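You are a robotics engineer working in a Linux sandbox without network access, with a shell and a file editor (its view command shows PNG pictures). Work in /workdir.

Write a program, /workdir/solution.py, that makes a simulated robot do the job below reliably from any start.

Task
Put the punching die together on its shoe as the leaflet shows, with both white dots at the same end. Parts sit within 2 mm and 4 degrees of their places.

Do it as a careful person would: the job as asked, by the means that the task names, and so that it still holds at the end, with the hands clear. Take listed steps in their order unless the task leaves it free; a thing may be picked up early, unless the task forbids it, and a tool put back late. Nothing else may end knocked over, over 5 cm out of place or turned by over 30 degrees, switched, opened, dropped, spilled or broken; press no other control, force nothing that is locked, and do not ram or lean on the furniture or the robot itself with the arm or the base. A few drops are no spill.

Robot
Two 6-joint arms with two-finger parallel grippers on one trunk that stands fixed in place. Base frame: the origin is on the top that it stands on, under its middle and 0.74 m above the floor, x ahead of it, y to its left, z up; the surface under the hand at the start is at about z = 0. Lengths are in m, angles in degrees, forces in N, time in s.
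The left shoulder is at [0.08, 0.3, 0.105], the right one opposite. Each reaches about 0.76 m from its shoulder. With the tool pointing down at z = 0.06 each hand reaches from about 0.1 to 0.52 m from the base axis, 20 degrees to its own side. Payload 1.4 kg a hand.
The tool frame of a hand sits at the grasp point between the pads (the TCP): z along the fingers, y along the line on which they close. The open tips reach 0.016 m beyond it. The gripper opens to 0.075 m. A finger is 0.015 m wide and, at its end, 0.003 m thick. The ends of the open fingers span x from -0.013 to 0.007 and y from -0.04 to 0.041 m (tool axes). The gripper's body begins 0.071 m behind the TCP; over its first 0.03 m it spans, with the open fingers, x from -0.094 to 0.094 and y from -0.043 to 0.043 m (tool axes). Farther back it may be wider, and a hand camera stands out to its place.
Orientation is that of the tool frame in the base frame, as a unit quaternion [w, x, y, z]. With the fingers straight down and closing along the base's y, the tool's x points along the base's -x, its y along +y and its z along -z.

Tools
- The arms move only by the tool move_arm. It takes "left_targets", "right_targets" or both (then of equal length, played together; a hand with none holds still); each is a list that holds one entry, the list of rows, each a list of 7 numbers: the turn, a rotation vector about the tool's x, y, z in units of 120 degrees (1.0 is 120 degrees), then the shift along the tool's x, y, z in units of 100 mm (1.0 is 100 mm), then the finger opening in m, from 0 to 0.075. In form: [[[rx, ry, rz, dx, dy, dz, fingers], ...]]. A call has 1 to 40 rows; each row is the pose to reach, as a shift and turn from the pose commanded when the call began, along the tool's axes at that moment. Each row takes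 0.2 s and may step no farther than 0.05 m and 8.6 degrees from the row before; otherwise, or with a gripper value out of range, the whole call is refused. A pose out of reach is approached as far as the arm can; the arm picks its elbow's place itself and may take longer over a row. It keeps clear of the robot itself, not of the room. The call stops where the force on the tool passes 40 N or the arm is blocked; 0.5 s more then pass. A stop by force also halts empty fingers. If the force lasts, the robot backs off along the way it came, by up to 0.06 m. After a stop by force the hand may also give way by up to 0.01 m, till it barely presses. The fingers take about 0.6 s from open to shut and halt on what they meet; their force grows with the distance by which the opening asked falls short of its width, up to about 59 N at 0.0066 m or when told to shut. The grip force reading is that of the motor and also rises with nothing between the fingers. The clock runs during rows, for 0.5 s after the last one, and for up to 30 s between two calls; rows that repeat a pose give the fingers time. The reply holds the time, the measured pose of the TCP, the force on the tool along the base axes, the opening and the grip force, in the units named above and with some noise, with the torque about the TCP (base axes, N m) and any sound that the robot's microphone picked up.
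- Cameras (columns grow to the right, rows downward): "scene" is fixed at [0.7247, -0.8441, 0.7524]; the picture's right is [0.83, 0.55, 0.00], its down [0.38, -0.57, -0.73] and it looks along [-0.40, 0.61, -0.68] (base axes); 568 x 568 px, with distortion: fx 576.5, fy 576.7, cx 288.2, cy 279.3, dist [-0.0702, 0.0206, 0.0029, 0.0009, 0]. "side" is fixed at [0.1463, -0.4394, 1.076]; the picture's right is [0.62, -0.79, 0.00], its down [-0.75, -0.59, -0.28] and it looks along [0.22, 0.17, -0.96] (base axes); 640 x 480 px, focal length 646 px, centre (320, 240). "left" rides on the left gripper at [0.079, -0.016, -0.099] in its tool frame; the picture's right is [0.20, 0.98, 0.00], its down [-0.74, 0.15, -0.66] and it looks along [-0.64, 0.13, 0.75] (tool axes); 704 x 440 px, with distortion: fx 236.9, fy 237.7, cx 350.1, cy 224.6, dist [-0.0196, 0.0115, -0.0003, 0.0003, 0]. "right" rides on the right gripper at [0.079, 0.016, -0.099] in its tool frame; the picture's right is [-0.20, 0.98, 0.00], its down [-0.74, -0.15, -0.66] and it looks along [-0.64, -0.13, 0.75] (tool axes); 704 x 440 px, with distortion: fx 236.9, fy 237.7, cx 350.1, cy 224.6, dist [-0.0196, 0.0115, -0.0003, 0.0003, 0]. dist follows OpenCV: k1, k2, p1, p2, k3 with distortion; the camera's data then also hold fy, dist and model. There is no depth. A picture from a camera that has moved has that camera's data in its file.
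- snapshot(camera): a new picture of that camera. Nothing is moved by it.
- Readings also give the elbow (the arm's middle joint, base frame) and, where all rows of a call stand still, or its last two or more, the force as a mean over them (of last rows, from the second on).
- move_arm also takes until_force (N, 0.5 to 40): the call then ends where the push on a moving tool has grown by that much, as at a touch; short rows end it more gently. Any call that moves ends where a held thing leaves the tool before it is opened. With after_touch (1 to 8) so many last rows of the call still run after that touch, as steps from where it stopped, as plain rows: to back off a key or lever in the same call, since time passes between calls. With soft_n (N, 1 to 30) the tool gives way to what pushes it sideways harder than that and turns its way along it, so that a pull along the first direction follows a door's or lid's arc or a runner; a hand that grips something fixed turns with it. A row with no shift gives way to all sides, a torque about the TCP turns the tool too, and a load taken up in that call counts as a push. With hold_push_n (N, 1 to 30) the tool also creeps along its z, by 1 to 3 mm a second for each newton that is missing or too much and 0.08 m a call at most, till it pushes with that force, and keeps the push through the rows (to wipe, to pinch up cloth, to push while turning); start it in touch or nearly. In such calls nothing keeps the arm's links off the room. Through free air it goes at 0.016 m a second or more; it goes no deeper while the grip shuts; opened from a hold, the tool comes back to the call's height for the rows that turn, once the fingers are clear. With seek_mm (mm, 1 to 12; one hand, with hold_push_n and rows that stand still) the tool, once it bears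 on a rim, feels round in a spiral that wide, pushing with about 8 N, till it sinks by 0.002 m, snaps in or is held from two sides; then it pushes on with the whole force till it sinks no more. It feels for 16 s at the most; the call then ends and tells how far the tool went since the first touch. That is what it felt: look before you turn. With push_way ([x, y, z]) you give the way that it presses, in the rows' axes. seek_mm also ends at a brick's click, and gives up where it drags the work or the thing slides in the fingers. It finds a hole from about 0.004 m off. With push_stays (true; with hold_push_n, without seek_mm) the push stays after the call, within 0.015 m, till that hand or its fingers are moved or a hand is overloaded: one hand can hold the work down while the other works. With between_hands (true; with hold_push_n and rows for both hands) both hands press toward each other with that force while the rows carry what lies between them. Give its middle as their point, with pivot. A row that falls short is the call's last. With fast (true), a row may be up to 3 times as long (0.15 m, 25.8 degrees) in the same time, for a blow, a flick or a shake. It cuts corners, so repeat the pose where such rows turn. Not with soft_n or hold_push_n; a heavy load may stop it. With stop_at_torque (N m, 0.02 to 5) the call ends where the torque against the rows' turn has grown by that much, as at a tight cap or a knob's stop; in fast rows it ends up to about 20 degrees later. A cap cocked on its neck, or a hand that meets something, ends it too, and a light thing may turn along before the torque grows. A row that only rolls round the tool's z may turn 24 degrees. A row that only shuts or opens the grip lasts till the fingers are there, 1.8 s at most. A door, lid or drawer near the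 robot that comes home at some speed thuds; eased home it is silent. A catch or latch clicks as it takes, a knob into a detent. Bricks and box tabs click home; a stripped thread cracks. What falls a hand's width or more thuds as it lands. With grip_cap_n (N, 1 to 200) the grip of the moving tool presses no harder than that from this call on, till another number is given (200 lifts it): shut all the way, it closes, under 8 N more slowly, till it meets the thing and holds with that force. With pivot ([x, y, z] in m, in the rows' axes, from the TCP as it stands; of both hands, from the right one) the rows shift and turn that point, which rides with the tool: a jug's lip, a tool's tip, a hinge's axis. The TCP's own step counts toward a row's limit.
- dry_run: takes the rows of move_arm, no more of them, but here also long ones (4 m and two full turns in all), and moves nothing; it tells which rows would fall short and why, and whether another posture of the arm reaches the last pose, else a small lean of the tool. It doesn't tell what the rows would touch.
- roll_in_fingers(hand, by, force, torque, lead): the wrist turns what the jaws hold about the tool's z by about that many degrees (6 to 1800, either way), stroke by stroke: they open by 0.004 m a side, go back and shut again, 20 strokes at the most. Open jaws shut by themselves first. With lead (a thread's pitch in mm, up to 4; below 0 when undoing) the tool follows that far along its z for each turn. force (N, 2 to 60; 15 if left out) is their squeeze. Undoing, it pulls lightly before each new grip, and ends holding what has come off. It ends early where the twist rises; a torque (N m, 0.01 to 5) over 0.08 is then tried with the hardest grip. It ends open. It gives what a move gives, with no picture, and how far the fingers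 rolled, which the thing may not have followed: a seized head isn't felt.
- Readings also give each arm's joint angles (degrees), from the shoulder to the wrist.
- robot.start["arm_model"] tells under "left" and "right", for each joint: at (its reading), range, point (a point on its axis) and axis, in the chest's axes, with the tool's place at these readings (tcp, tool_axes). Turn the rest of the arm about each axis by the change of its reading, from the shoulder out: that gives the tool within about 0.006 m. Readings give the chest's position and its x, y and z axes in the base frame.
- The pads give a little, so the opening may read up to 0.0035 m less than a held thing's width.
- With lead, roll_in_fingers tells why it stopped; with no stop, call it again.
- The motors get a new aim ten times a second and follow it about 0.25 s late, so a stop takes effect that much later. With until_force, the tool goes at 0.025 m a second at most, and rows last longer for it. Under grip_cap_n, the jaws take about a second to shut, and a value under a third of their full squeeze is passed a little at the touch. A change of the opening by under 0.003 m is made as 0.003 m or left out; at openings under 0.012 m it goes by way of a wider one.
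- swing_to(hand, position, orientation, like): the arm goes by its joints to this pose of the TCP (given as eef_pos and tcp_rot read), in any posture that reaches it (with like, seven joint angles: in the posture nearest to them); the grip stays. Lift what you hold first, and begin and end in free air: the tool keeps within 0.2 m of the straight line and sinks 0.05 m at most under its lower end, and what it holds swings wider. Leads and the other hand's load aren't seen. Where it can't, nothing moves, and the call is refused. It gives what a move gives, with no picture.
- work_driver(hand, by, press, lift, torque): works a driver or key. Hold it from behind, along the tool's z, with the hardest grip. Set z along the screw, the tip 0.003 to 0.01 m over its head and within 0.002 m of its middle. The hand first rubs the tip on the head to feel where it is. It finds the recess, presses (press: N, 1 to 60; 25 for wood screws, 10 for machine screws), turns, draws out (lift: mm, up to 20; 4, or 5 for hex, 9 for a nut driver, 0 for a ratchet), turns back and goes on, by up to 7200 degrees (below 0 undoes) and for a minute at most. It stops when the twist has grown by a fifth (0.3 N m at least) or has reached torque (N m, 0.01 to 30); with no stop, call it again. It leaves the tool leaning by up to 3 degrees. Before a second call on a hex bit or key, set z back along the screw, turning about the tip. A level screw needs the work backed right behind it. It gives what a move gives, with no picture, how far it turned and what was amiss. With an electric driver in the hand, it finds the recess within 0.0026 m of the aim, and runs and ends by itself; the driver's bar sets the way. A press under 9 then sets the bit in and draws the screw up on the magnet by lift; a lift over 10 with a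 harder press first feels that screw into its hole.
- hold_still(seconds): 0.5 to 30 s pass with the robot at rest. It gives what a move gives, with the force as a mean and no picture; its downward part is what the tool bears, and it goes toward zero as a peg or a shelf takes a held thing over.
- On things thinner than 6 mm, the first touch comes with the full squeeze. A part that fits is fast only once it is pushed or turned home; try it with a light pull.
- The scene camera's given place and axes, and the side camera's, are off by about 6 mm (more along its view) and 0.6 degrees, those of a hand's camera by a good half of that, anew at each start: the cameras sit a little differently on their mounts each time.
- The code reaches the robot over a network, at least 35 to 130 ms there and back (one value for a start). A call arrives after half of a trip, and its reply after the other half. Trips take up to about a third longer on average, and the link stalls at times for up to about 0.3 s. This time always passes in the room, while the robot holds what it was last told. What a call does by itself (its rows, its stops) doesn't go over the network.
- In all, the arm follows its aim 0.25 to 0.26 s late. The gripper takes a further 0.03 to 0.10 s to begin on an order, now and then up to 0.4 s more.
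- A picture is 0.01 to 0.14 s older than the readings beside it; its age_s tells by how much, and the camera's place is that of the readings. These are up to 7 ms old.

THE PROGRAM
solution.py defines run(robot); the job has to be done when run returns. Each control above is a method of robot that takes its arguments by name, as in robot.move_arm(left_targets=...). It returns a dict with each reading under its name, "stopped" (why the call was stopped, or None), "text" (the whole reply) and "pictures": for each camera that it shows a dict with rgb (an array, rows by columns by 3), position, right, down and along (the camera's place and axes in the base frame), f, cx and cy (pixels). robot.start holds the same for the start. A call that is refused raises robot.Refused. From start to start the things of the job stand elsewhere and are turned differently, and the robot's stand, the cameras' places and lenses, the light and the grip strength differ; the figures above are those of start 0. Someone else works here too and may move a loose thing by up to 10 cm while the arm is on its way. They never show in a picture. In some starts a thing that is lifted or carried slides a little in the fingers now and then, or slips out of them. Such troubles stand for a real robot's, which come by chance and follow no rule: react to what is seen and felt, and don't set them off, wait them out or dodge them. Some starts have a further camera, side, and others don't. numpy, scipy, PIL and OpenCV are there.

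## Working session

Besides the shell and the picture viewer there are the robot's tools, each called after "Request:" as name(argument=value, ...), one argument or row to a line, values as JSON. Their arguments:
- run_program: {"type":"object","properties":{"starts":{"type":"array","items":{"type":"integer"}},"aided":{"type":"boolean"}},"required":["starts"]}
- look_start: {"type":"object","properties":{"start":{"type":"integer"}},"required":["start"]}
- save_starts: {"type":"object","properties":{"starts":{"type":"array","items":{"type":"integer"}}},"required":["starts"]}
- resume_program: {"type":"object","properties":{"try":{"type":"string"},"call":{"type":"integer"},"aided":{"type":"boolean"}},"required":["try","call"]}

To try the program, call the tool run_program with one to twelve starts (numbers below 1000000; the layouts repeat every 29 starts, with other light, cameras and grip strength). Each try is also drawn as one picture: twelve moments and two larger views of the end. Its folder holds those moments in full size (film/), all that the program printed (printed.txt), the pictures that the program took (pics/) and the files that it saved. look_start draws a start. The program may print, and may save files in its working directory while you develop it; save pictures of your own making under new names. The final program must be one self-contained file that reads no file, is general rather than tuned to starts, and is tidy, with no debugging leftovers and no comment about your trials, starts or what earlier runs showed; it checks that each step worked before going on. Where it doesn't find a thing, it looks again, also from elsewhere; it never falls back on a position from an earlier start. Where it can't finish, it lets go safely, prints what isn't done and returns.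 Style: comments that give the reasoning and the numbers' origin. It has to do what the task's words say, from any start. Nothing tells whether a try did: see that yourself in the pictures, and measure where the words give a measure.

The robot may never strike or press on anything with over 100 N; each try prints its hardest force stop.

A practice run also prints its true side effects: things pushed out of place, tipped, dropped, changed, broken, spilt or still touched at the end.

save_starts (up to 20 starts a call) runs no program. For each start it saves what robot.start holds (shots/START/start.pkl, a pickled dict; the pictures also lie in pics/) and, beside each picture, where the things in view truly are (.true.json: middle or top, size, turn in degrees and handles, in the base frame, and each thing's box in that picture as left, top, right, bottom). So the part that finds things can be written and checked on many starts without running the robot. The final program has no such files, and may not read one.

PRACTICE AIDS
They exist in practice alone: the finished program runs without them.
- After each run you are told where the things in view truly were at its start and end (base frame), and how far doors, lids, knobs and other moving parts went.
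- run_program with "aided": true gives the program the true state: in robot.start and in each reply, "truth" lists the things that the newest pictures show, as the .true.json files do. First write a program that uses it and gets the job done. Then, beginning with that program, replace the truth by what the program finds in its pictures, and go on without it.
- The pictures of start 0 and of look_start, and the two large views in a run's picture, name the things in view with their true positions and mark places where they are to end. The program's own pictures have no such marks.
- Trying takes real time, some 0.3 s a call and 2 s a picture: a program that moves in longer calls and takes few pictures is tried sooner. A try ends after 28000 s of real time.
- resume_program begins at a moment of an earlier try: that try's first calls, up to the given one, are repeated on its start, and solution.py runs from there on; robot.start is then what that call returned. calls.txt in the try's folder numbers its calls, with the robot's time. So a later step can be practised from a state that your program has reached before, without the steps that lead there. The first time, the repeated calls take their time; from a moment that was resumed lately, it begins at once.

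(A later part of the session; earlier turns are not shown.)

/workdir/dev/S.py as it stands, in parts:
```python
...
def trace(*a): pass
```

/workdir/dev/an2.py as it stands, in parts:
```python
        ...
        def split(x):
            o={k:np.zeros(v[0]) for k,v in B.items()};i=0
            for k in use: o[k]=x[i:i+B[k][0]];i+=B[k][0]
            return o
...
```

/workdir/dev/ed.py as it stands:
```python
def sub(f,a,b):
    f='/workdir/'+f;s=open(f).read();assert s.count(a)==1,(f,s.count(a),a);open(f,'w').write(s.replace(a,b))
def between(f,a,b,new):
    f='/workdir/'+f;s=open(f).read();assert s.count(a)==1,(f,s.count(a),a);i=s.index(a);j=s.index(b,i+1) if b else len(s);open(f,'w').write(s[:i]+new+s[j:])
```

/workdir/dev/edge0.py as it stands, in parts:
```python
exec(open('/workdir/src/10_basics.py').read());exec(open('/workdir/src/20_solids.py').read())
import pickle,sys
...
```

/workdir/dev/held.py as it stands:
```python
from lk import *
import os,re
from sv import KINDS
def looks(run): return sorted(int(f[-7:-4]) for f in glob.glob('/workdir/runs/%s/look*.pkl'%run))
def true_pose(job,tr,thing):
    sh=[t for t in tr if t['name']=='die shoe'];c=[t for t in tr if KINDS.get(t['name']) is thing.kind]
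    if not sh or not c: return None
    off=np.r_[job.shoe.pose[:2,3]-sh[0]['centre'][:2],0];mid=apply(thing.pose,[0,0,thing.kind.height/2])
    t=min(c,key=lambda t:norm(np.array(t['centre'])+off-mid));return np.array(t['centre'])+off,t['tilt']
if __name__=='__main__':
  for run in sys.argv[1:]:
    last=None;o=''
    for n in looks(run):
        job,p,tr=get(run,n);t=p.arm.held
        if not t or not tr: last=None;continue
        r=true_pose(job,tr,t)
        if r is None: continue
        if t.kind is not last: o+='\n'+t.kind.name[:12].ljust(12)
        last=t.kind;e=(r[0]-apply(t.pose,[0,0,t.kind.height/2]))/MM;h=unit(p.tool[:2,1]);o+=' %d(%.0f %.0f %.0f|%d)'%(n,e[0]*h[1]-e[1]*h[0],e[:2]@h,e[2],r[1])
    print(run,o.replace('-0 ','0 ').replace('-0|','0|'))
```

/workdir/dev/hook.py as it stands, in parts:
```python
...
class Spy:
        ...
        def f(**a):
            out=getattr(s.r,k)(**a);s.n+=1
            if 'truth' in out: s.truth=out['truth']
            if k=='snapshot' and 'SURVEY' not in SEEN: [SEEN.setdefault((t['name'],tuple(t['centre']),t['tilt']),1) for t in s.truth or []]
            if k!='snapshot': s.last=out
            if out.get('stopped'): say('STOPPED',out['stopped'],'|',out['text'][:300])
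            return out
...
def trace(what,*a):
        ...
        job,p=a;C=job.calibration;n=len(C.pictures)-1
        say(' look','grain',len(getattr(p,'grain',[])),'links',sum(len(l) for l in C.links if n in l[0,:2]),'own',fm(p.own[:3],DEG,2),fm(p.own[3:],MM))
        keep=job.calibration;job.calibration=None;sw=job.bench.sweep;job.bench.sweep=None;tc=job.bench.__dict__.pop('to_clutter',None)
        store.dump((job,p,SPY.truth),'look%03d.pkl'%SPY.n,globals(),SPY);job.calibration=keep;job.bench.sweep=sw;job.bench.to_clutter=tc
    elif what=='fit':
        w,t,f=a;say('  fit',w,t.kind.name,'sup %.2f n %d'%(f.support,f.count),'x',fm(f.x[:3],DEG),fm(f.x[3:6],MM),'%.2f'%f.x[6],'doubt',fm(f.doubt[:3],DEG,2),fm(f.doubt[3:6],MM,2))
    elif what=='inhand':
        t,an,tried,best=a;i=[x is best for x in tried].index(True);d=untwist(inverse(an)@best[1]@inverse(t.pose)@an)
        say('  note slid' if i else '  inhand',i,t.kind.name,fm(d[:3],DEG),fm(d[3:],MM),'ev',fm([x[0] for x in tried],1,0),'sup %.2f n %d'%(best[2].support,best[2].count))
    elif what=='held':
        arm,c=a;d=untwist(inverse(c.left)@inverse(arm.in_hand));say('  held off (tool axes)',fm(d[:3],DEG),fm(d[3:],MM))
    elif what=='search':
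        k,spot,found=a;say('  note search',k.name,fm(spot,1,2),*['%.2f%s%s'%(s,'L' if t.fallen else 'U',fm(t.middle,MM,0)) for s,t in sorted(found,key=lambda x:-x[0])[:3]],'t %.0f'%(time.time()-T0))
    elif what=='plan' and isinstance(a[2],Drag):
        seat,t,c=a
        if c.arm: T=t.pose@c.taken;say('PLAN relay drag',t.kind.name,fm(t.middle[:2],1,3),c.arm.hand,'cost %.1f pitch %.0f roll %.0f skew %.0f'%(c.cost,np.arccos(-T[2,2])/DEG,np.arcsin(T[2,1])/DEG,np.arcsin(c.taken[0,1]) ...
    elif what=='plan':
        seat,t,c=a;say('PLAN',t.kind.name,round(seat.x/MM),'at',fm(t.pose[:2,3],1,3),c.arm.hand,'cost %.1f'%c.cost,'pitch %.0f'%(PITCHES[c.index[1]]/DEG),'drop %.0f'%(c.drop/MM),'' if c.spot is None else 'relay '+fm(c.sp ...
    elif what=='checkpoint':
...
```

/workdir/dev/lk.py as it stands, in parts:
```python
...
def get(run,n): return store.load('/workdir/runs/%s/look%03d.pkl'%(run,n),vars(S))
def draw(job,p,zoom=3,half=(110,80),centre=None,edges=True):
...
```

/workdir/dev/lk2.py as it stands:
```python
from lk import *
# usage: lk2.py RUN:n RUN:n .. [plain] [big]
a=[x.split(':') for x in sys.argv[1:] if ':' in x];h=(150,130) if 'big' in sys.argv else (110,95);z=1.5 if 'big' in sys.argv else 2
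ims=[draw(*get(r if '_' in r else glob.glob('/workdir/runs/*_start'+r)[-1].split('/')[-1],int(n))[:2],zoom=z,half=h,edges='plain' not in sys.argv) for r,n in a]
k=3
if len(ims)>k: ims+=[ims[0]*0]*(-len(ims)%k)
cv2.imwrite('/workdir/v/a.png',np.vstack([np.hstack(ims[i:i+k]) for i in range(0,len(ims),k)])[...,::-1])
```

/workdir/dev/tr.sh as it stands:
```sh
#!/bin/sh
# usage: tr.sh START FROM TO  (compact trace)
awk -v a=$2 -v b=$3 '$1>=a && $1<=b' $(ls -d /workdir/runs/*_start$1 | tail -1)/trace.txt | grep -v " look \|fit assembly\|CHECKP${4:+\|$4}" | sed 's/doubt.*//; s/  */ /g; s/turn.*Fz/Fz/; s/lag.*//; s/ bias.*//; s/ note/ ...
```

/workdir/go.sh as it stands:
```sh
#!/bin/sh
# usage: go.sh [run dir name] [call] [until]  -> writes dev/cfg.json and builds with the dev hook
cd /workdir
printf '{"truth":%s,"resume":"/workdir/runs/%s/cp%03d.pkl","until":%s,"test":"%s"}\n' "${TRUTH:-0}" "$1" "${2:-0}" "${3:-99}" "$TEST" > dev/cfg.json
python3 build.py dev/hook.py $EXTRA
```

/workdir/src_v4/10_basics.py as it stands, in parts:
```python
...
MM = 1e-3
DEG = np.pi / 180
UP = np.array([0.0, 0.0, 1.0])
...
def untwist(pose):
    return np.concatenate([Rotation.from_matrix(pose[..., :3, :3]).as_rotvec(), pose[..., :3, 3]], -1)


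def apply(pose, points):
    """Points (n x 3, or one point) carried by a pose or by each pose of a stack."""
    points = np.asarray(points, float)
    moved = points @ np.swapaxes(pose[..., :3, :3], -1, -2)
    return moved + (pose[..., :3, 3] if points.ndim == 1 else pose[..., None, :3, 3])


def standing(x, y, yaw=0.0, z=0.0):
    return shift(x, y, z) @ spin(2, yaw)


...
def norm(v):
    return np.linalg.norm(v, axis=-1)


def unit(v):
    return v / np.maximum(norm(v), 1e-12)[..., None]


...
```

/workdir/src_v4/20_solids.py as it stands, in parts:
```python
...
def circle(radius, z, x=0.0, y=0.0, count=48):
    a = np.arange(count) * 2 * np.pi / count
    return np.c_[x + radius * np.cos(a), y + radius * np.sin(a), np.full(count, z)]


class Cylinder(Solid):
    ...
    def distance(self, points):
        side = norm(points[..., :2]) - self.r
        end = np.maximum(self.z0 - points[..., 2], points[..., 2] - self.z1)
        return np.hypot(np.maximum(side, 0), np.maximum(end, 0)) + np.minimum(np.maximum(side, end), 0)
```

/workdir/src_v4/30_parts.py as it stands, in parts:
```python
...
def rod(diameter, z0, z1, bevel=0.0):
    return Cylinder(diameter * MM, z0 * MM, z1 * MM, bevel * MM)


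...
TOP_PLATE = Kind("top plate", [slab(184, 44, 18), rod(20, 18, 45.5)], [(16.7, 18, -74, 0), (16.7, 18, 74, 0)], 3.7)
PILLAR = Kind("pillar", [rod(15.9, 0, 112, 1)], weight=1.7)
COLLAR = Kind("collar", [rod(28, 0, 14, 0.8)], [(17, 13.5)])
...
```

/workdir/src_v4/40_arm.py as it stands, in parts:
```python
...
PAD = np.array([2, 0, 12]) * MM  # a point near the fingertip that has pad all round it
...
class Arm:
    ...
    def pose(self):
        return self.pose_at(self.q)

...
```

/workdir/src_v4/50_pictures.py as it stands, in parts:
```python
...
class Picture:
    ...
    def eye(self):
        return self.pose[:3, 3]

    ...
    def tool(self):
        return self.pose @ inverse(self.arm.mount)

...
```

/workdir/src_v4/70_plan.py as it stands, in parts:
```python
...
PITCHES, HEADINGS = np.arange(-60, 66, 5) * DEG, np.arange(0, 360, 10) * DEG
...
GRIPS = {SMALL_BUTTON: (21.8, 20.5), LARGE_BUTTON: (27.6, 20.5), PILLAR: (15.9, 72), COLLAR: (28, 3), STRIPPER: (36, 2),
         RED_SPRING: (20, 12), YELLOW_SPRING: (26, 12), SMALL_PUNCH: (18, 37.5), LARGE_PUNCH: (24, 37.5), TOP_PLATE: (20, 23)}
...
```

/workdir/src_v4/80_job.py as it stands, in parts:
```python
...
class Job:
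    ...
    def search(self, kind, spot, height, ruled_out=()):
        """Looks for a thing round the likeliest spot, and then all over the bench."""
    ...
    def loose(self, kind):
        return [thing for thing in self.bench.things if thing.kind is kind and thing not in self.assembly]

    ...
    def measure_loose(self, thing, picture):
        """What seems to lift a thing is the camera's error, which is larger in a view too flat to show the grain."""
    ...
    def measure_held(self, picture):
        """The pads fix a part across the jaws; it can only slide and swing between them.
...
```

View /workdir/v/a.png

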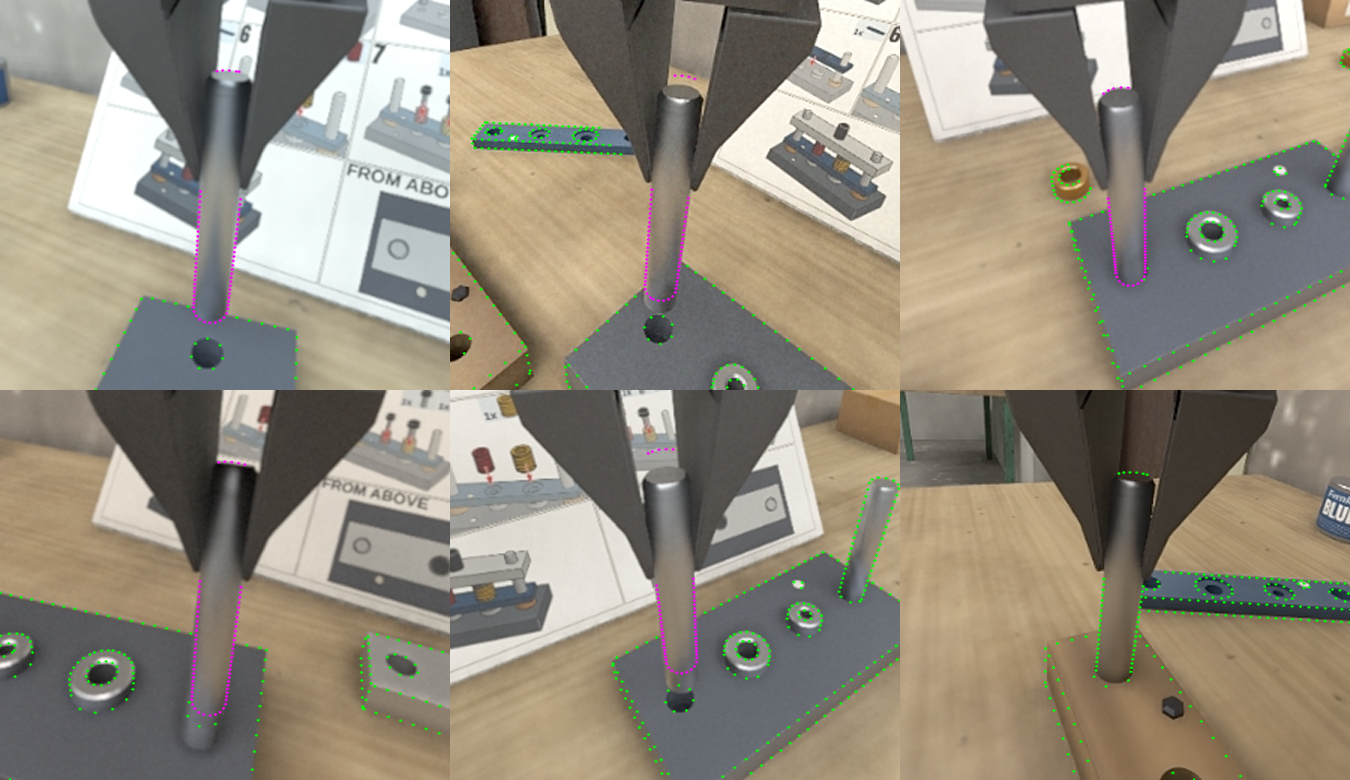

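```bash
cd /workdir/dev && cat > x2.py <<'EOF'
from ed import *
sub('src/20_solids.py','''        return np.hypot(np.maximum(side, 0), np.maximum(end, 0)) + np.minimum(np.maximum(side, end), 0)
''','''        return np.hypot(np.maximum(side, 0), np.maximum(end, 0)) + np.minimum(np.maximum(side, end), 0)


class Shaft(Cylinder):
    """A long polished cylinder with ends bevelled by a millimetre."""

    def __init__(self, diameter, length):
        super().__init__(diameter, 0, length, MM)

    def edges(self, eye):
        """Only its ends tell how far off it is, so a quarter of each side will do, and the top's bright bevel is added."""
        starts, ends = super().edges(eye)
        side = norm(ends - starts) > self.r
        dashes = starts[side] + (ends - starts)[side] * (np.arange(12)[:, None] + [0.375, 0.625]).T[..., None, None] / 12
        rim = circle(self.r, self.z1 - MM)
        near = (rim[:, :2] @ unit(eye[:2]) > 0.4 * self.r) & (eye[2] > self.z1)
        return (np.vstack([starts[~side], dashes[0].reshape(-1, 3), rim[near]]),
                np.vstack([ends[~side], dashes[1].reshape(-1, 3), np.roll(rim, -1, 0)[near]]))
''')
sub('src/30_parts.py','[rod(15.9, 0, 112, 1)]','[Shaft(15.9 * MM, 112 * MM)]')
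EOF
python3 x2.py; cd ..; ./go.sh none 0; cd dev; cat > hp.py <<'EOF'
from lk import *
import held,re
# held pillars: measure from the nominal grasp in each look; prints hypothesis, slide x z, swing, foot offset
def tr_(w,*a):
    global TR
    if w=='inhand': TR=a
S.trace=tr_
def looks(run,name='pillar'):
    return [int(l.split()[0]) for l in open('/workdir/runs/%s/trace.txt'%run) if re.search('(inhand|slid) \d '+name,l)]
if __name__=='__main__':
  for s in sys.argv[1:]:
    run=glob.glob('/workdir/runs/*_start'+s)[-1].split('/')[-1];o='';last=-99
    for n in looks(run)[:9]:
        job,p,_=get(run,n);a=p.arm;t=a.held
        if not job.carry: continue
        a.in_hand=inverse(job.carry.left);t.pose=p.tool@a.in_hand;p0=t.pose.copy();job.measure_held(p)
        _,an,tried,best=TR;i=[x is best for x in tried].index(True);d=untwist(inverse(an)@t.pose@inverse(p0)@an);f=apply(inverse(an),t.pose[:3,3])-apply(inverse(an),p0[:3,3])
        o+=('\n   ' if n>last+8 else ' ')+'%d:%d(%.1f %.1f %.0f|%.1f s%.2f)'%(n,i,d[3]/MM,d[5]/MM,d[1]/DEG,f[0]/MM,best[2].support);last=n
    print(s,o)
EOF
python3 hp.py 324 326 330 332 333 334 339 340 341 344 2>&1 | grep -v Warn
```

```text
  return [int(l.split()[0]) for l in open('/workdir/runs/%s/trace.txt'%run) if re.search('(inhand|slid) \d '+name,l)]
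324 
   127:1(-0.9 4.3 -0|-0.5 s0.55) 129:1(0.6 2.2 -0|0.9 s0.43)
   150:1(1.7 2.7 -0|1.8 s0.63) 152:1(-0.7 3.5 0|-0.7 s0.55) 156:1(0.2 4.7 0|0.1 s0.48)
326 
   131:0(-0.2 0.4 1|-1.2 s0.54) 133:0(-0.1 0.4 1|-1.0 s0.49)
   155:1(2.6 2.4 0|2.6 s0.49) 157:1(2.9 2.3 -0|3.2 s0.56) 163:0(-0.3 -0.5 0|-0.3 s0.40) 165:0(-0.3 -0.5 0|-0.3 s0.31) 169:1(0.1 5.2 0|0.0 s0.31) 171:0(-0.0 0.3 0|-0.0 s0.27) 175:1(-2.8 6.7 0|-3.0 s0.37)
330 
   240:0(0.2 0.3 0|0.0 s0.40) 242:0(0.2 0.2 -0|0.6 s0.44) 246:0(-0.0 0.3 0|-0.4 s0.37) 248:1(-1.0 3.1 0|-1.0 s0.48) 252:0(0.1 0.3 0|-0.1 s0.36) 254:0(0.2 0.3 -0|0.6 s0.46)
   274:1(-1.9 3.7 -0|-1.6 s0.55) 276:1(-2.2 1.2 -0|-2.2 s0.52)
332 
   151:0(0.1 0.2 0|-0.2 s0.58) 153:0(0.2 0.3 0|0.1 s0.55)
   175:1(0.7 1.2 -0|1.0 s0.56) 177:0(0.5 0.4 -1|1.8 s0.58)
333 
   135:0(0.0 -0.1 -0|0.0 s0.63) 137:1(-2.7 0.8 0|-2.9 s0.63)
334 
   130:0(0.4 0.5 0|0.3 s0.48) 132:0(0.5 0.4 0|0.5 s0.34) 138:0(0.5 0.4 0|0.3 s0.35) 140:0(0.0 0.1 1|-0.8 s0.36)
   160:0(-0.1 0.2 0|-0.2 s0.47) 162:0(0.2 0.2 -0|0.6 s0.38) 166:0(0.1 0.2 -0|0.4 s0.33) 168:0(-0.1 0.2 0|-0.7 s0.43)
339 
   126:0(0.4 0.9 -0|0.8 s0.55) 128:0(-0.2 0.8 1|-1.1 s0.56)
   148:0(0.4 0.4 -0|1.1 s0.53) 150:0(0.2 0.4 0|-0.0 s0.26) 154:1(3.6 1.5 -0|3.7 s0.44) 156:0(-0.0 0.5 0|-0.6 s0.35) 160:0(-0.0 0.5 0|-0.7 s0.35) 162:0(0.0 0.5 0|-0.6 s0.34) 166:0(-0.0 0.6 1|-0.8 s0.35)
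340 
   131:0(0.2 0.7 0|0.1 s0.44) 133:0(0.4 0.7 -0|0.7 s0.50)
   153:1(-1.1 5.5 -0|-0.8 s0.63) 155:1(-0.8 4.9 -0|-0.7 s0.44) 160:1(-0.9 4.9 0|-0.9 s0.49) 162:1(-1.4 2.9 0|-2.1 s0.59) 167:1(-0.8 4.8 0|-0.9 s0.48) 169:1(1.2 2.3 0|1.0 s0.56) 173:1(-0.9 4.9 0|-1.0 s0.50)
341 
   132:2(3.3 -13.9 0|3.3 s0.38) 134:1(3.1 -4.1 -0|3.1 s0.38)
   167:1(-0.1 5.9 -0|0.2 s0.47) 169:1(0.6 2.1 0|0.5 s0.47) 174:1(3.3 0.6 0|3.2 s0.35) 176:1(1.5 1.6 0|1.4 s0.40)
344 
   165:1(3.6 -0.2 0|3.3 s0.51) 167:1(0.5 4.4 -0|1.1 s0.52)
   189:0(0.1 -0.2 -0|0.3 s0.44) 191:0(-0.3 -0.3 1|-1.1 s0.40)
```

```bash
cd /workdir/dev && cat > hp2.py <<'EOF'
from hp import *
ims=[]
for r,n in [x.split(':') for x in sys.argv[1:] if ':' in x]:
    job,p,_=get(glob.glob('/workdir/runs/*_start'+r)[-1].split('/')[-1],int(n));a=p.arm;t=a.held
    a.in_hand=inverse(job.carry.left);t.pose=p.tool@a.in_hand;job.measure_held(p)
    ims.append(np.vstack([draw(job,p,zoom=5,half=(22,18),edges=e,centre=apply(t.pose,z*UP)) for z in (t.kind.height-.002,0.002) for e in (0,1)]))
cv2.imwrite('/workdir/v/a.png',np.hstack(ims)[...,::-1])
EOF
python3 hp2.py 340:153 340:162 340:169 324:127 324:129 341:132 2>&1 | grep -v "Warn\|return"
```

```text
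(no output)
```

View /workdir/v/a.png

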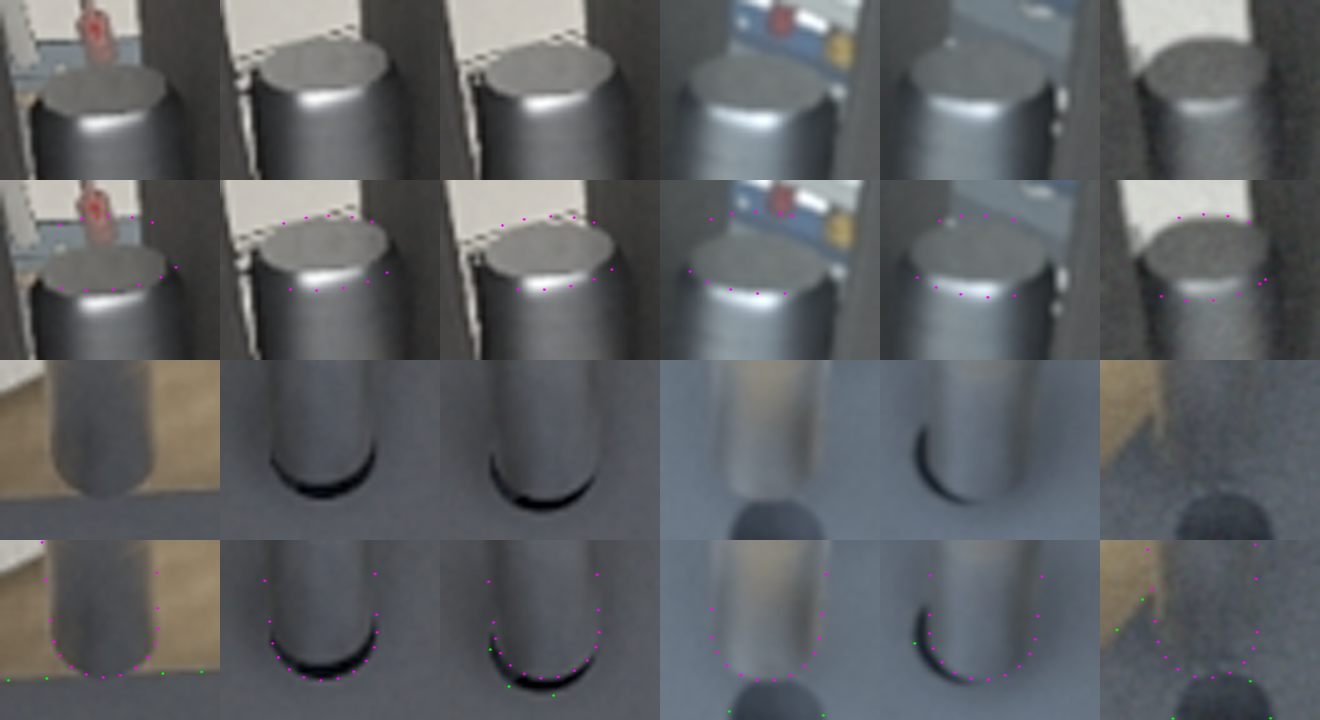

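```bash
cd /workdir/dev && cat > x2.py <<'EOF'
from ed import *
sub('src/20_solids.py','''and the top's bright bevel is added."""''','''and the top face's rim is added."""''')
sub('src/20_solids.py','''        rim = circle(self.r, self.z1 - MM)
        near = (rim[:, :2] @ unit(eye[:2]) > 0.4 * self.r) & (eye[2] > self.z1)''','''        rim = circle(self.r - MM, self.z1)
        near = (rim[:, :2] @ eye[:2] > 0) & (eye[2] > self.z1)''')
EOF
python3 x2.py; cd ..; ./go.sh none 0; cd dev; sed -i "s/re.search('(inhand|slid)/re.search(r'(inhand|slid)/" hp.py
python3 hp.py 324 326 330 332 333 334 339 340 341 344 2>&1; python3 hp2.py 340:153 340:162 340:169 324:127 324:129 341:132
```

```text
324 
   127:0(0.5 0.8 -1|1.3 s0.50) 129:1(0.3 2.2 -0|0.9 s0.47)
   150:1(1.6 2.7 -0|1.8 s0.65) 152:1(-0.6 3.6 0|-0.7 s0.63) 156:1(-1.2 3.5 0|-1.7 s0.44)
326 
   131:0(-0.5 -0.7 0|-0.8 s0.58) 133:0(-0.5 -0.6 0|-0.6 s0.53)
   155:1(3.3 0.7 -0|3.4 s0.52) 157:1(4.7 0.2 -0|4.7 s0.59) 163:1(-0.6 3.1 0|-0.9 s0.47) 165:0(-0.3 -0.4 0|-0.4 s0.30) 169:1(3.7 2.9 0|3.4 s0.35) 171:1(3.3 3.0 0|2.9 s0.37) 175:0(0.0 1.0 0|-0.2 s0.28)
330 
   240:1(0.6 0.4 0|0.1 s0.51) 242:0(0.2 0.2 -0|0.8 s0.53) 246:0(-0.1 0.2 0|-0.2 s0.44) 248:0(0.2 0.2 -0|0.7 s0.50) 252:0(0.0 0.2 -0|0.1 s0.43) 254:0(0.1 0.2 -0|0.7 s0.54)
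   274:0(0.2 0.1 -0|0.2 s0.54) 276:1(-2.5 1.4 -0|-2.3 s0.61)
332 
   151:0(-0.3 -0.7 -0|0.3 s0.66) 153:0(-0.1 -0.5 -1|0.6 s0.57)
   175:1(2.6 -0.9 0|2.6 s0.59) 177:0(0.5 0.2 -1|1.8 s0.63)
333 
   135:0(0.1 -0.0 0|-0.0 s0.73) 137:1(-2.9 0.8 -0|-2.8 s0.70)
334 
   130:0(-0.1 -0.3 -1|0.6 s0.50) 132:0(-0.0 -0.3 -1|0.7 s0.36) 138:0(-0.1 -0.3 -1|0.6 s0.38) 140:0(-0.4 -0.6 0|-0.5 s0.41)
   160:0(-0.2 0.1 -0|-0.1 s0.58) 162:0(0.1 0.1 -0|0.7 s0.49) 166:0(0.1 0.2 -1|0.9 s0.46) 168:0(-0.3 0.0 0|-0.6 s0.52)
339 
   126:1(0.9 1.0 0|0.7 s0.63) 128:1(-1.3 1.5 0|-1.8 s0.62)
   148:0(0.3 0.4 -1|1.1 s0.59) 150:0(0.1 0.4 -0|0.3 s0.32) 154:0(-0.1 0.5 0|-0.5 s0.43) 156:0(-0.1 0.5 0|-0.5 s0.43) 160:0(-0.1 0.5 0|-0.6 s0.42) 162:0(-0.1 0.5 0|-0.5 s0.41) 166:0(-0.1 0.6 0|-0.7 s0.42)
340 
   131:0(0.2 0.6 0|0.1 s0.54) 133:0(0.4 0.7 -0|0.7 s0.60)
   153:1(1.5 1.3 -0|1.9 s0.66) 155:1(2.9 1.3 0|2.8 s0.44) 160:1(0.8 2.3 0|0.6 s0.51) 162:1(-1.6 2.9 0|-2.0 s0.59) 167:1(1.4 1.9 0|0.9 s0.51) 169:1(1.1 2.2 0|1.1 s0.65) 173:1(-0.6 3.7 -0|-0.4 s0.39)
341 
   132:2(2.8 -13.7 -0|3.1 s0.43) 134:0(0.3 0.1 -0|0.7 s0.29)
   167:1(1.5 2.4 0|1.3 s0.46) 169:1(0.1 2.2 -0|0.4 s0.55) 174:1(3.6 0.6 0|3.3 s0.40) 176:1(0.5 2.1 -0|1.0 s0.48)
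344 
   165:0(0.7 0.9 -0|0.8 s0.50) 167:0(0.6 0.8 0|0.4 s0.47)
   189:0(0.4 0.1 0|0.3 s0.51) 191:0(-0.1 -0.1 1|-1.3 s0.54)
```

View /workdir/v/a.png

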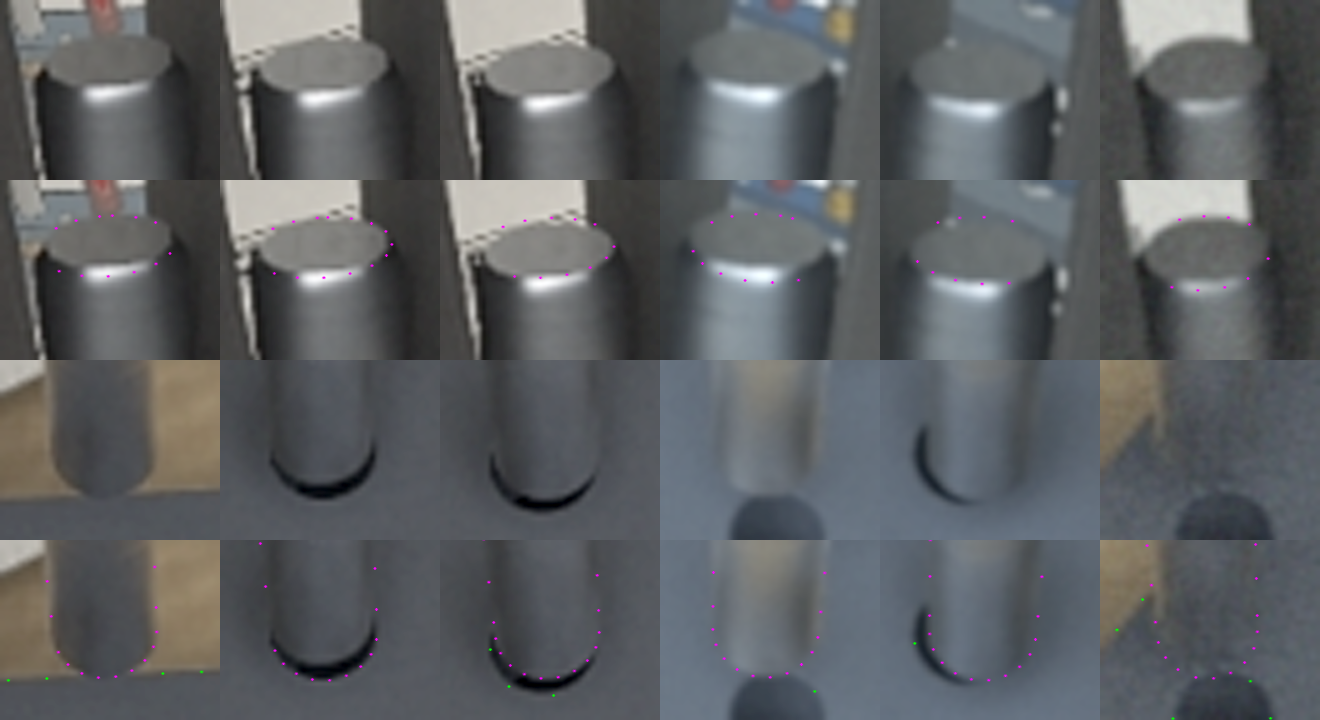

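```bash
cd /workdir/dev && cat > hp3.py <<'EOF'
from hp import *
import hp
def carries(run,name='pillar'):
    out=[];last=None;on=False
    for l in open('/workdir/runs/%s/trace.txt'%run):
        w=l.split()
        if not w or not w[0].isdigit(): continue
        if 'PLAN' in l: on=('PLAN '+name) in l;loose=[]
        if on and 'fit loose' in l: loose.append(int(w[0]))
        if on and 'held off' in l: out.append((loose[-2:],[]))
        if on and out and re.search(r'(inhand|slid) \d '+name,l): out[-1][1].append(int(w[0]))
    return [c for c in out if c[1]]
def rel(p,t,nominal):
    tool=p.tool;an=standing(*apply(tool,PAD)[:2],np.arctan2(-tool[0,1],tool[1,1]),apply(tool,PAD)[2]);p0=tool@nominal
    d=untwist(inverse(an)@t.pose@inverse(p0)@an);f=apply(inverse(an),t.pose[:3,3])-apply(inverse(an),p0[:3,3])
    return '(%.1f %.1f %.0f|%.1f %.1f)'%(d[3]/MM,d[5]/MM,d[1]/DEG,f[0]/MM,f[1]/MM)
if __name__=='__main__':
  for s in sys.argv[1:]:
    run=glob.glob('/workdir/runs/*_start'+s)[-1].split('/')[-1]
    for (n0,n1),ns in carries(run):
        job,p,_=get(run,ns[0]);c=job.carry
        if not c: continue
        job,p,_=get(run,n0);t=min((t for t in job.bench.things if t.kind is PILLAR),key=lambda t:norm(t.pose[:2,3]-p.tool[:2,3]));job.measure_loose(t,p);pose=t.pose
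        job,p,_=get(run,n1);t=min((t for t in job.bench.things if t.kind is PILLAR),key=lambda t:norm(t.pose[:2,3]-p.tool[:2,3]));t.doubted=1
        t.pose=pose;o=rel(p,t,inverse(c.taken));job.measure_gripped(t,p) if hasattr(job,'measure_gripped') else job.measure_loose(t,p);o+=' '+rel(p,t,inverse(c.taken))
        ih=inverse(p.tool)@t.pose@c.taken@inverse(c.left)
        for n in ns[:7]:
            job,p,_=get(run,n);a=p.arm;t=a.held;a.in_hand=ih;t.pose=p.tool@ih;job.measure_held(p);ih=a.in_hand
            _,an,tried,best=hp.TR;i=[x is best for x in tried].index(True)
            o+=' %d:%d'%(n,i)+rel(p,t,inverse(c.left)) if i or n in(ns[0],ns[:7][-1]) else ' .'
        print(s,'p%d'%round(PITCHES[c.index[1]]/DEG),o)
EOF
python3 hp3.py 324 326 330 332 333 334 339 340 341 344 2>&1; cd ..; dev/tr.sh 341 122 137
```

```text
324 p15 (0.2 1.3 -0|0.3 -0.3) (1.8 0.9 -0|1.8 0.7) 127:0(1.7 1.0 0|1.5 0.6) 129:0(1.8 1.1 0|1.7 0.5)
324 p25 (0.6 2.7 -0|1.0 -0.0) (-1.4 2.5 -0|-1.0 -0.1) 150:1(1.3 2.8 -0|1.8 0.4) 152:1(-0.8 3.5 -0|-0.6 0.3) 156:0(-0.6 3.5 -0|-0.2 0.7)
326 p15 (-0.6 -1.3 0|-0.9 0.3) (0.4 -1.7 0|0.1 0.8) 131:0(0.5 -1.8 1|-0.2 0.5) 133:0(0.7 -1.8 1|-0.0 0.3)
326 p25 (2.3 0.7 -0|2.9 -0.4) (3.7 0.7 -0|4.2 0.4) 155:0(3.6 0.6 -0|3.9 0.2) . 163:1(0.6 2.8 -0|0.9 0.4) . . . 175:3(3.2 0.9 13|-14.8 0.6)
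330 p15 (-1.5 1.1 0|-1.6 -0.4) (-2.2 1.2 0|-2.3 0.3) 240:0(-2.0 1.3 -1|-1.3 -0.1) 242:1(-0.5 0.5 -1|0.6 -0.4) . . . 254:0(-0.7 0.7 -1|0.5 -0.5)
330 p10 (-1.4 0.5 0|-1.6 -0.5) (-1.5 0.6 0|-1.7 -0.3) 274:0(-1.1 0.7 -1|-0.3 -0.8) 276:0(-1.0 0.7 -1|0.3 -0.9)
332 p15 (1.4 -2.1 0|1.4 -0.3) (1.4 -2.4 0|1.3 0.3) 151:0(1.6 -2.5 0|1.4 0.2) 153:0(1.8 -2.2 0|1.7 0.4)
332 p25 (1.4 -0.8 -0|1.5 -0.0) (2.7 -1.0 -0|2.8 0.4) 175:0(2.7 -0.9 0|2.6 0.2) 177:0(2.9 -0.9 -0|2.9 0.2)
333 p20 (0.1 -0.5 0|-0.3 0.1) (1.5 -0.8 0|1.1 0.9) 135:0(1.6 -0.9 1|0.7 0.6) 137:0(1.8 -0.9 1|0.7 0.6)
334 p10 (0.4 -0.1 -0|0.5 -0.6) (1.1 -0.1 -0|1.2 -0.6) 130:1(2.5 -3.6 -0|2.7 -0.7) . . 140:0(3.0 -3.4 0|2.8 -0.2)
334 p10 (1.0 -0.9 0|0.8 -0.9) (2.6 -1.2 0|2.4 -1.2) 160:0(2.5 -1.4 1|1.8 -1.1) . . 168:0(2.9 -1.6 1|2.1 -0.8)
339 p25 (-2.0 1.5 -0|-1.9 0.2) (-0.3 1.3 -0|-0.2 -0.3) 126:0(0.0 1.3 -0|0.3 -0.2) 128:0(0.3 1.2 -0|0.5 -0.3)
339 p15 (-0.6 0.7 -0|-0.5 0.2) (-0.3 0.6 -0|-0.2 0.1) 148:0(-0.1 0.7 -1|0.9 -0.2) . . . . . 166:0(-1.0 1.0 0|-1.6 -0.4)
Traceback (most recent call last):
  File "/workdir/dev/hp3.py", line 23, in <module>
    job,p,_=get(run,n0);t=min((t for t in job.bench.things if t.kind is PILLAR),key=lambda t:norm(t.pose[:2,3]-p.tool[:2,3]));job.measure_loose(t,p);pose=t.pose
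                                                                                                                              ~~~~~~~~~~~~~~~~~^^^^^
  File "/workdir/dev/S.py", line 1868, in measure_loose
    confirm(thing, fit.support)
    ~~~~~~~^^^^^^^^^^^^^^^^^^^^
  File "/workdir/dev/S.py", line 1713, in confirm
    raise Missing(thing)
S.Missing: the pillar is not where it was
122 fit best 0 of 1 large button sup 0.76 n 79 x [-0.0 0.2 -0.0] [0.1 0.1 -0.3] 0.00 
122 proud -0.3 lean 0.2 support 0.76
122 PLAN pillar -74 at [0.10 0.07] right cost 0.2 pitch 15 drop 0 t 280
123 travel right [83 16 78 72 0 2] err [-1.4 0.0 0.0]
124 fit loose pillar sup 0.61 n 120  [0.6 -0.8 -0.0] -0.02 
125 down z126.7 rtz [-0.1 -1.0 -0.5] Fz 2
126 glide z86.1 rtz [0.6 -0.7 -0.4] Fz 0
127 push z81.2 rtz [0.1 -0.4 -0.3] Fz 2
128 width 15.2 of 15.9
129 fit loose pillar sup 0.48 n 78  [-0.3 1.4 0.0] -0.02 
129 held off (tool axes) [-0.0 -0.0 0.1] [2.4 0.8 -0.9]
130 glide z48.7 rtz [-1.7 -1.2 -0.3] Fz -3
131 travel right [38 32 58 76 -1 -3] err [2.0 0.4 -0.2]
132 slid 1 pillar [-0.2 -0.1 -0.0] [3.0 0.0 0.1] ev [35 39 37 27] sup 0.50 n 122
133 down z29.0 rtz [1.8 0.9 -0.4] Fz 1
134 inhand 0 pillar [0.1 -0.1 0.0] [0.1 0.0 0.2] ev [21 12 13 13] sup 0.32 n 122
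135 down z27.5 rtz [2.2 -0.7 -0.1] Fz 1
136 down z27.5 rtz [2.1 -1.0 0.2] Fz -5
137 down z27.5 rtz [2.2 -0.6 0.6] Fz 1
```

```bash
cd /workdir/dev && python3 lk2.py 341:129 341:132 341:134 334:127 334:130 334:132 ; cd ..; dev/tr.sh 341 137 143;  dev/tr.sh 334 127 145
```

```text
137 down z27.5 rtz [2.2 -0.6 0.6] Fz 1
138 push z22.5 rtz [2.0 -0.4 -0.3] Fz 1
139 push z17.0 rtz [1.9 -0.4 1.3] Fz 3
139 try 0 offset [0. 0.] tried [1.82 0.99] deep 5.7 aside 0.1
140 push z3.5 rtz [5.0 -0.4 12.2] Fz 17
141 press 14 z18.5 F [1 1 13] 
142 press 14 z18.5 F [2 1 14] 
143 press 18 z18.5 F [-3 -2 12] 
127 fit loose pillar sup 0.44 n 76  [0.4 1.0 -0.2] -0.11 
127 held off (tool axes) [0.1 0.1 0.3] [1.6 0.9 -0.6]
128 glide z48.7 rtz [-0.1 -0.3 1.5] Fz -4
129 travel right [11 33 57 80 -2 -2] err [3.4 0.8 -1.5]
130 slid 1 pillar [0.0 0.0 0.0] [0.7 0.0 -3.0] ev [47 48 35 41] sup 0.57 n 123
131 down z29.0 rtz [-2.7 2.0 -0.9] Fz 1
132 inhand 0 pillar [0.3 -0.2 0.0] [0.1 0.1 0.0] ev [31 25 18 12] sup 0.40 n 123
133 down z27.5 rtz [-0.3 1.4 -0.2] Fz -6
134 down z27.5 rtz [-0.6 1.2 1.6] Fz -6
135 down z27.5 rtz [-2.1 0.9 -1.1] Fz 1
136 push z22.5 rtz [-1.0 -0.2 0.9] Fz 1
137 push z17.0 rtz [-1.4 -0.4 5.4] Fz 11
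137 try 0 offset [0. 0.] tried [-0.99 -0.42] deep 1.6 aside 0.4
138 inhand 0 pillar [0.1 0.1 0.0] [-0.0 0.0 0.0] ev [31 28 17 13] sup 0.40 n 123
138 depth [0.61] off [-1.46 0.9 ]
139 down z29.0 rtz [-0.9 0.2 -0.4] Fz 2
140 inhand 0 pillar [0.3 -0.1 -0.0] [0.0 0.0 0.0] ev [30 19 17 16] sup 0.39 n 124
141 down z27.5 rtz [-0.7 0.1 -0.5] Fz 0
142 push z22.5 rtz [-1.2 -0.5 1.1] Fz 1
143 push z17.0 rtz [0.4 0.3 -0.7] Fz 0
143 try 1 offset [0.45 0.15] tried [-0.64 -0.55] deep 7.7 aside 1.7
144 push z3.5 rtz [0.9 0.1 0.9] Fz 2
145 push z3.5 rtz [1.0 0.2 0.9] Fz 1
```

View /workdir/v/a.png

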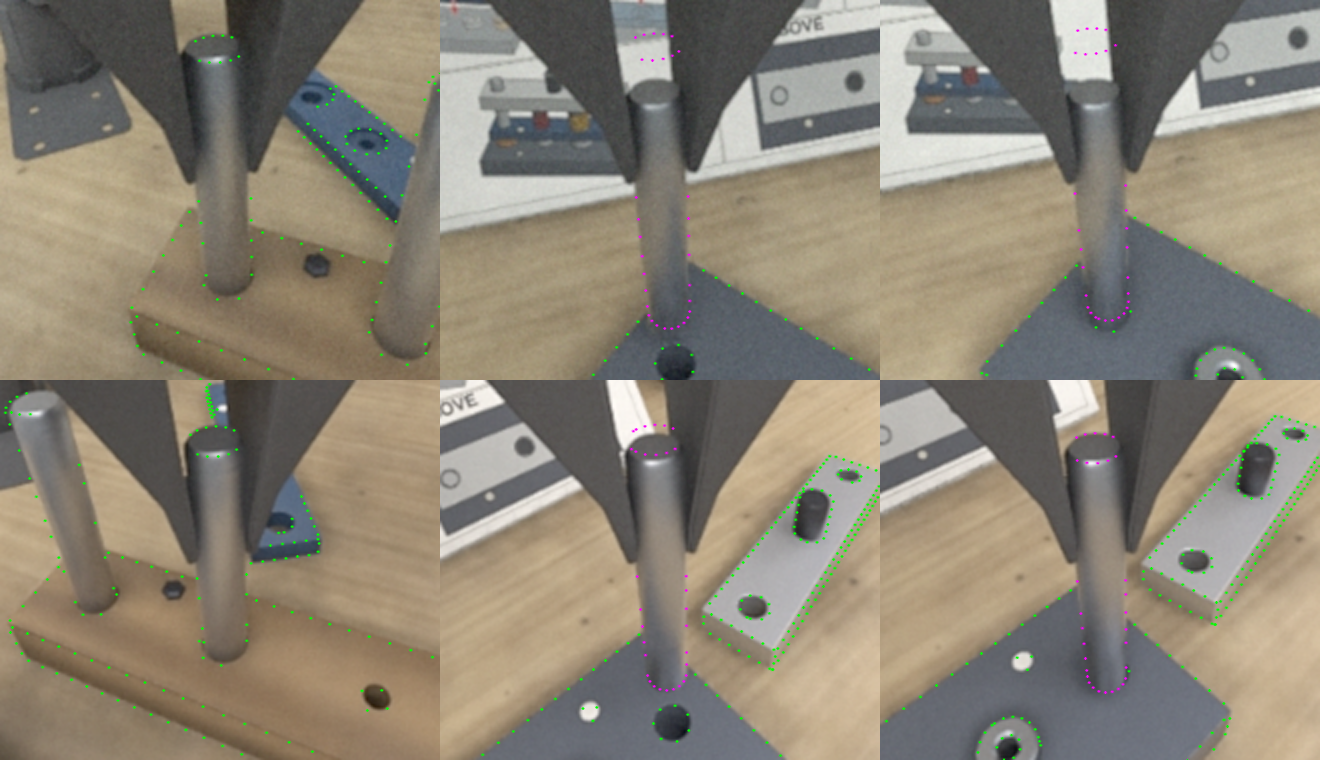

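```bash
cd /workdir && grep -H "note slid" runs/02[234]*/trace.txt | grep -v pillar | sed 's/runs.0.._start//; s/.trace.txt//; s/  */ /g; s/note slid //' | cut -c1-120 | head -50
```

```text
302:333 1 yellow spring [-0.0 0.0 0.0] [3.2 0.0 5.7] ev [15 21 3] sup 0.62 n 50
302:335 1 yellow spring [-0.0 -0.1 0.0] [-2.0 -0.0 -2.1] ev [14 15 -0] sup 0.66 n 36
302:343 1 yellow spring [0.0 -0.0 -0.0] [-2.6 0.1 -3.5] ev [16 17 6] sup 0.62 n 43
305:322 1 small punch [-0.6 -0.3 -0.0] [2.6 -0.2 -0.8] ev [54 55 45] sup 0.72 n 102
305:342 1 small punch [0.0 -0.2 -0.0] [-2.6 0.1 2.6] ev [8 16 14] sup 0.54 n 48
306:60 1 small button [-0.0 0.0 0.0] [-1.3 -0.1 -1.4] ev [2 25 13] sup 0.62 n 60
330:171 1 large button [-0.1 0.2 -0.0] [-0.6 -0.0 1.6] ev [25 27 14 5] sup 0.39 n 129
332:386 1 large punch [0.4 -0.6 0.0] [1.5 0.2 -1.5] ev [66 67 64 52] sup 0.92 n 92
339:530 3 yellow spring [-0.0 3.0 -0.0] [-0.5 0.0 0.4] ev [42 38 20 53] sup 0.69 n 129
341:288 1 stripper plate [0.1 -0.9 -0.2] [0.4 0.0 -5.1] ev [15 102 66 90] sup 0.77 n 173
344:115 2 large button [0.0 0.2 -0.0] [8.9 -0.1 -2.0] ev [11 15 16 3] sup 0.46 n 72
344:523 1 large punch [-0.0 -0.4 -0.0] [0.4 -0.2 -0.5] ev [59 59 56 39] sup 0.87 n 87
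```

```bash
cd /workdir/dev && ls ../runs | tr '\n' ' ' | cut -c1-1500; cat > sl.py <<'EOF'
from lk import *
import held
for run in sys.argv[1:]:
    last=None;o=''
    for n in held.looks(run):
        try: job,p,tr=get(run,n)
        except Exception as e: continue
        t=p.arm.held
        if not t or not tr: last=None;continue
        r=held.true_pose(job,tr,t)
        if r is None: continue
        tool=p.tool;an=standing(*apply(tool,PAD)[:2],np.arctan2(-tool[0,1],tool[1,1]),apply(tool,PAD)[2])
        e=apply(inverse(an),r[0])/MM
        if t.kind is not last: ref=np.array([0,0,t.kind.height/2/MM-GRIPS[t.kind][1]-5])
        if norm((e-ref)[[0,2]])>4 and norm(e-ref)<40: o+=' %s@%d(%.0f %.0f|%d)'%(t.kind.name[:9],n,*(e-ref)[[0,2]],r[1])
        last=t.kind;ref=e
    print(run,o)
EOF
python3 sl.py $(ls ../runs | grep "^02[01]_\|^019")
```

```text
004_start0 005_start0 006_start0 006_start29 007_start58 008_start1 009_start102 009_start105 009_start108 009_start110 009_start111 009_start113 010_start124 010_start126 010_start127 010_start129 010_start132 011_start0 012_start0 013_start0 014_start0 015_start0 016_start0 017_start0 018_start0 019_start0 020_start0 021_start291 021_start292 021_start293 021_start294 022_start34 022_start40 022_start43 022_start56 023_start301 023_start302 023_start303 023_start304 023_start305 023_start306 024_start324 024_start326 024_start330 024_start332 024_start333 024_start334 024_start339 024_start340 024_start341 024_start344 
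019_start0 
020_start0 
021_start291  pillar@140(0 -11|1) pillar@168(-1 -12|0) pillar@175(-14 4|11) pillar@183(-13 4|27)
021_start292  pillar@137(1 -11|0) pillar@160(0 -9|1)
021_start293  pillar@130(-1 -12|0) pillar@153(2 -11|1) red sprin@312(-0 4|0)
021_start294  pillar@126(1 -12|1)
```

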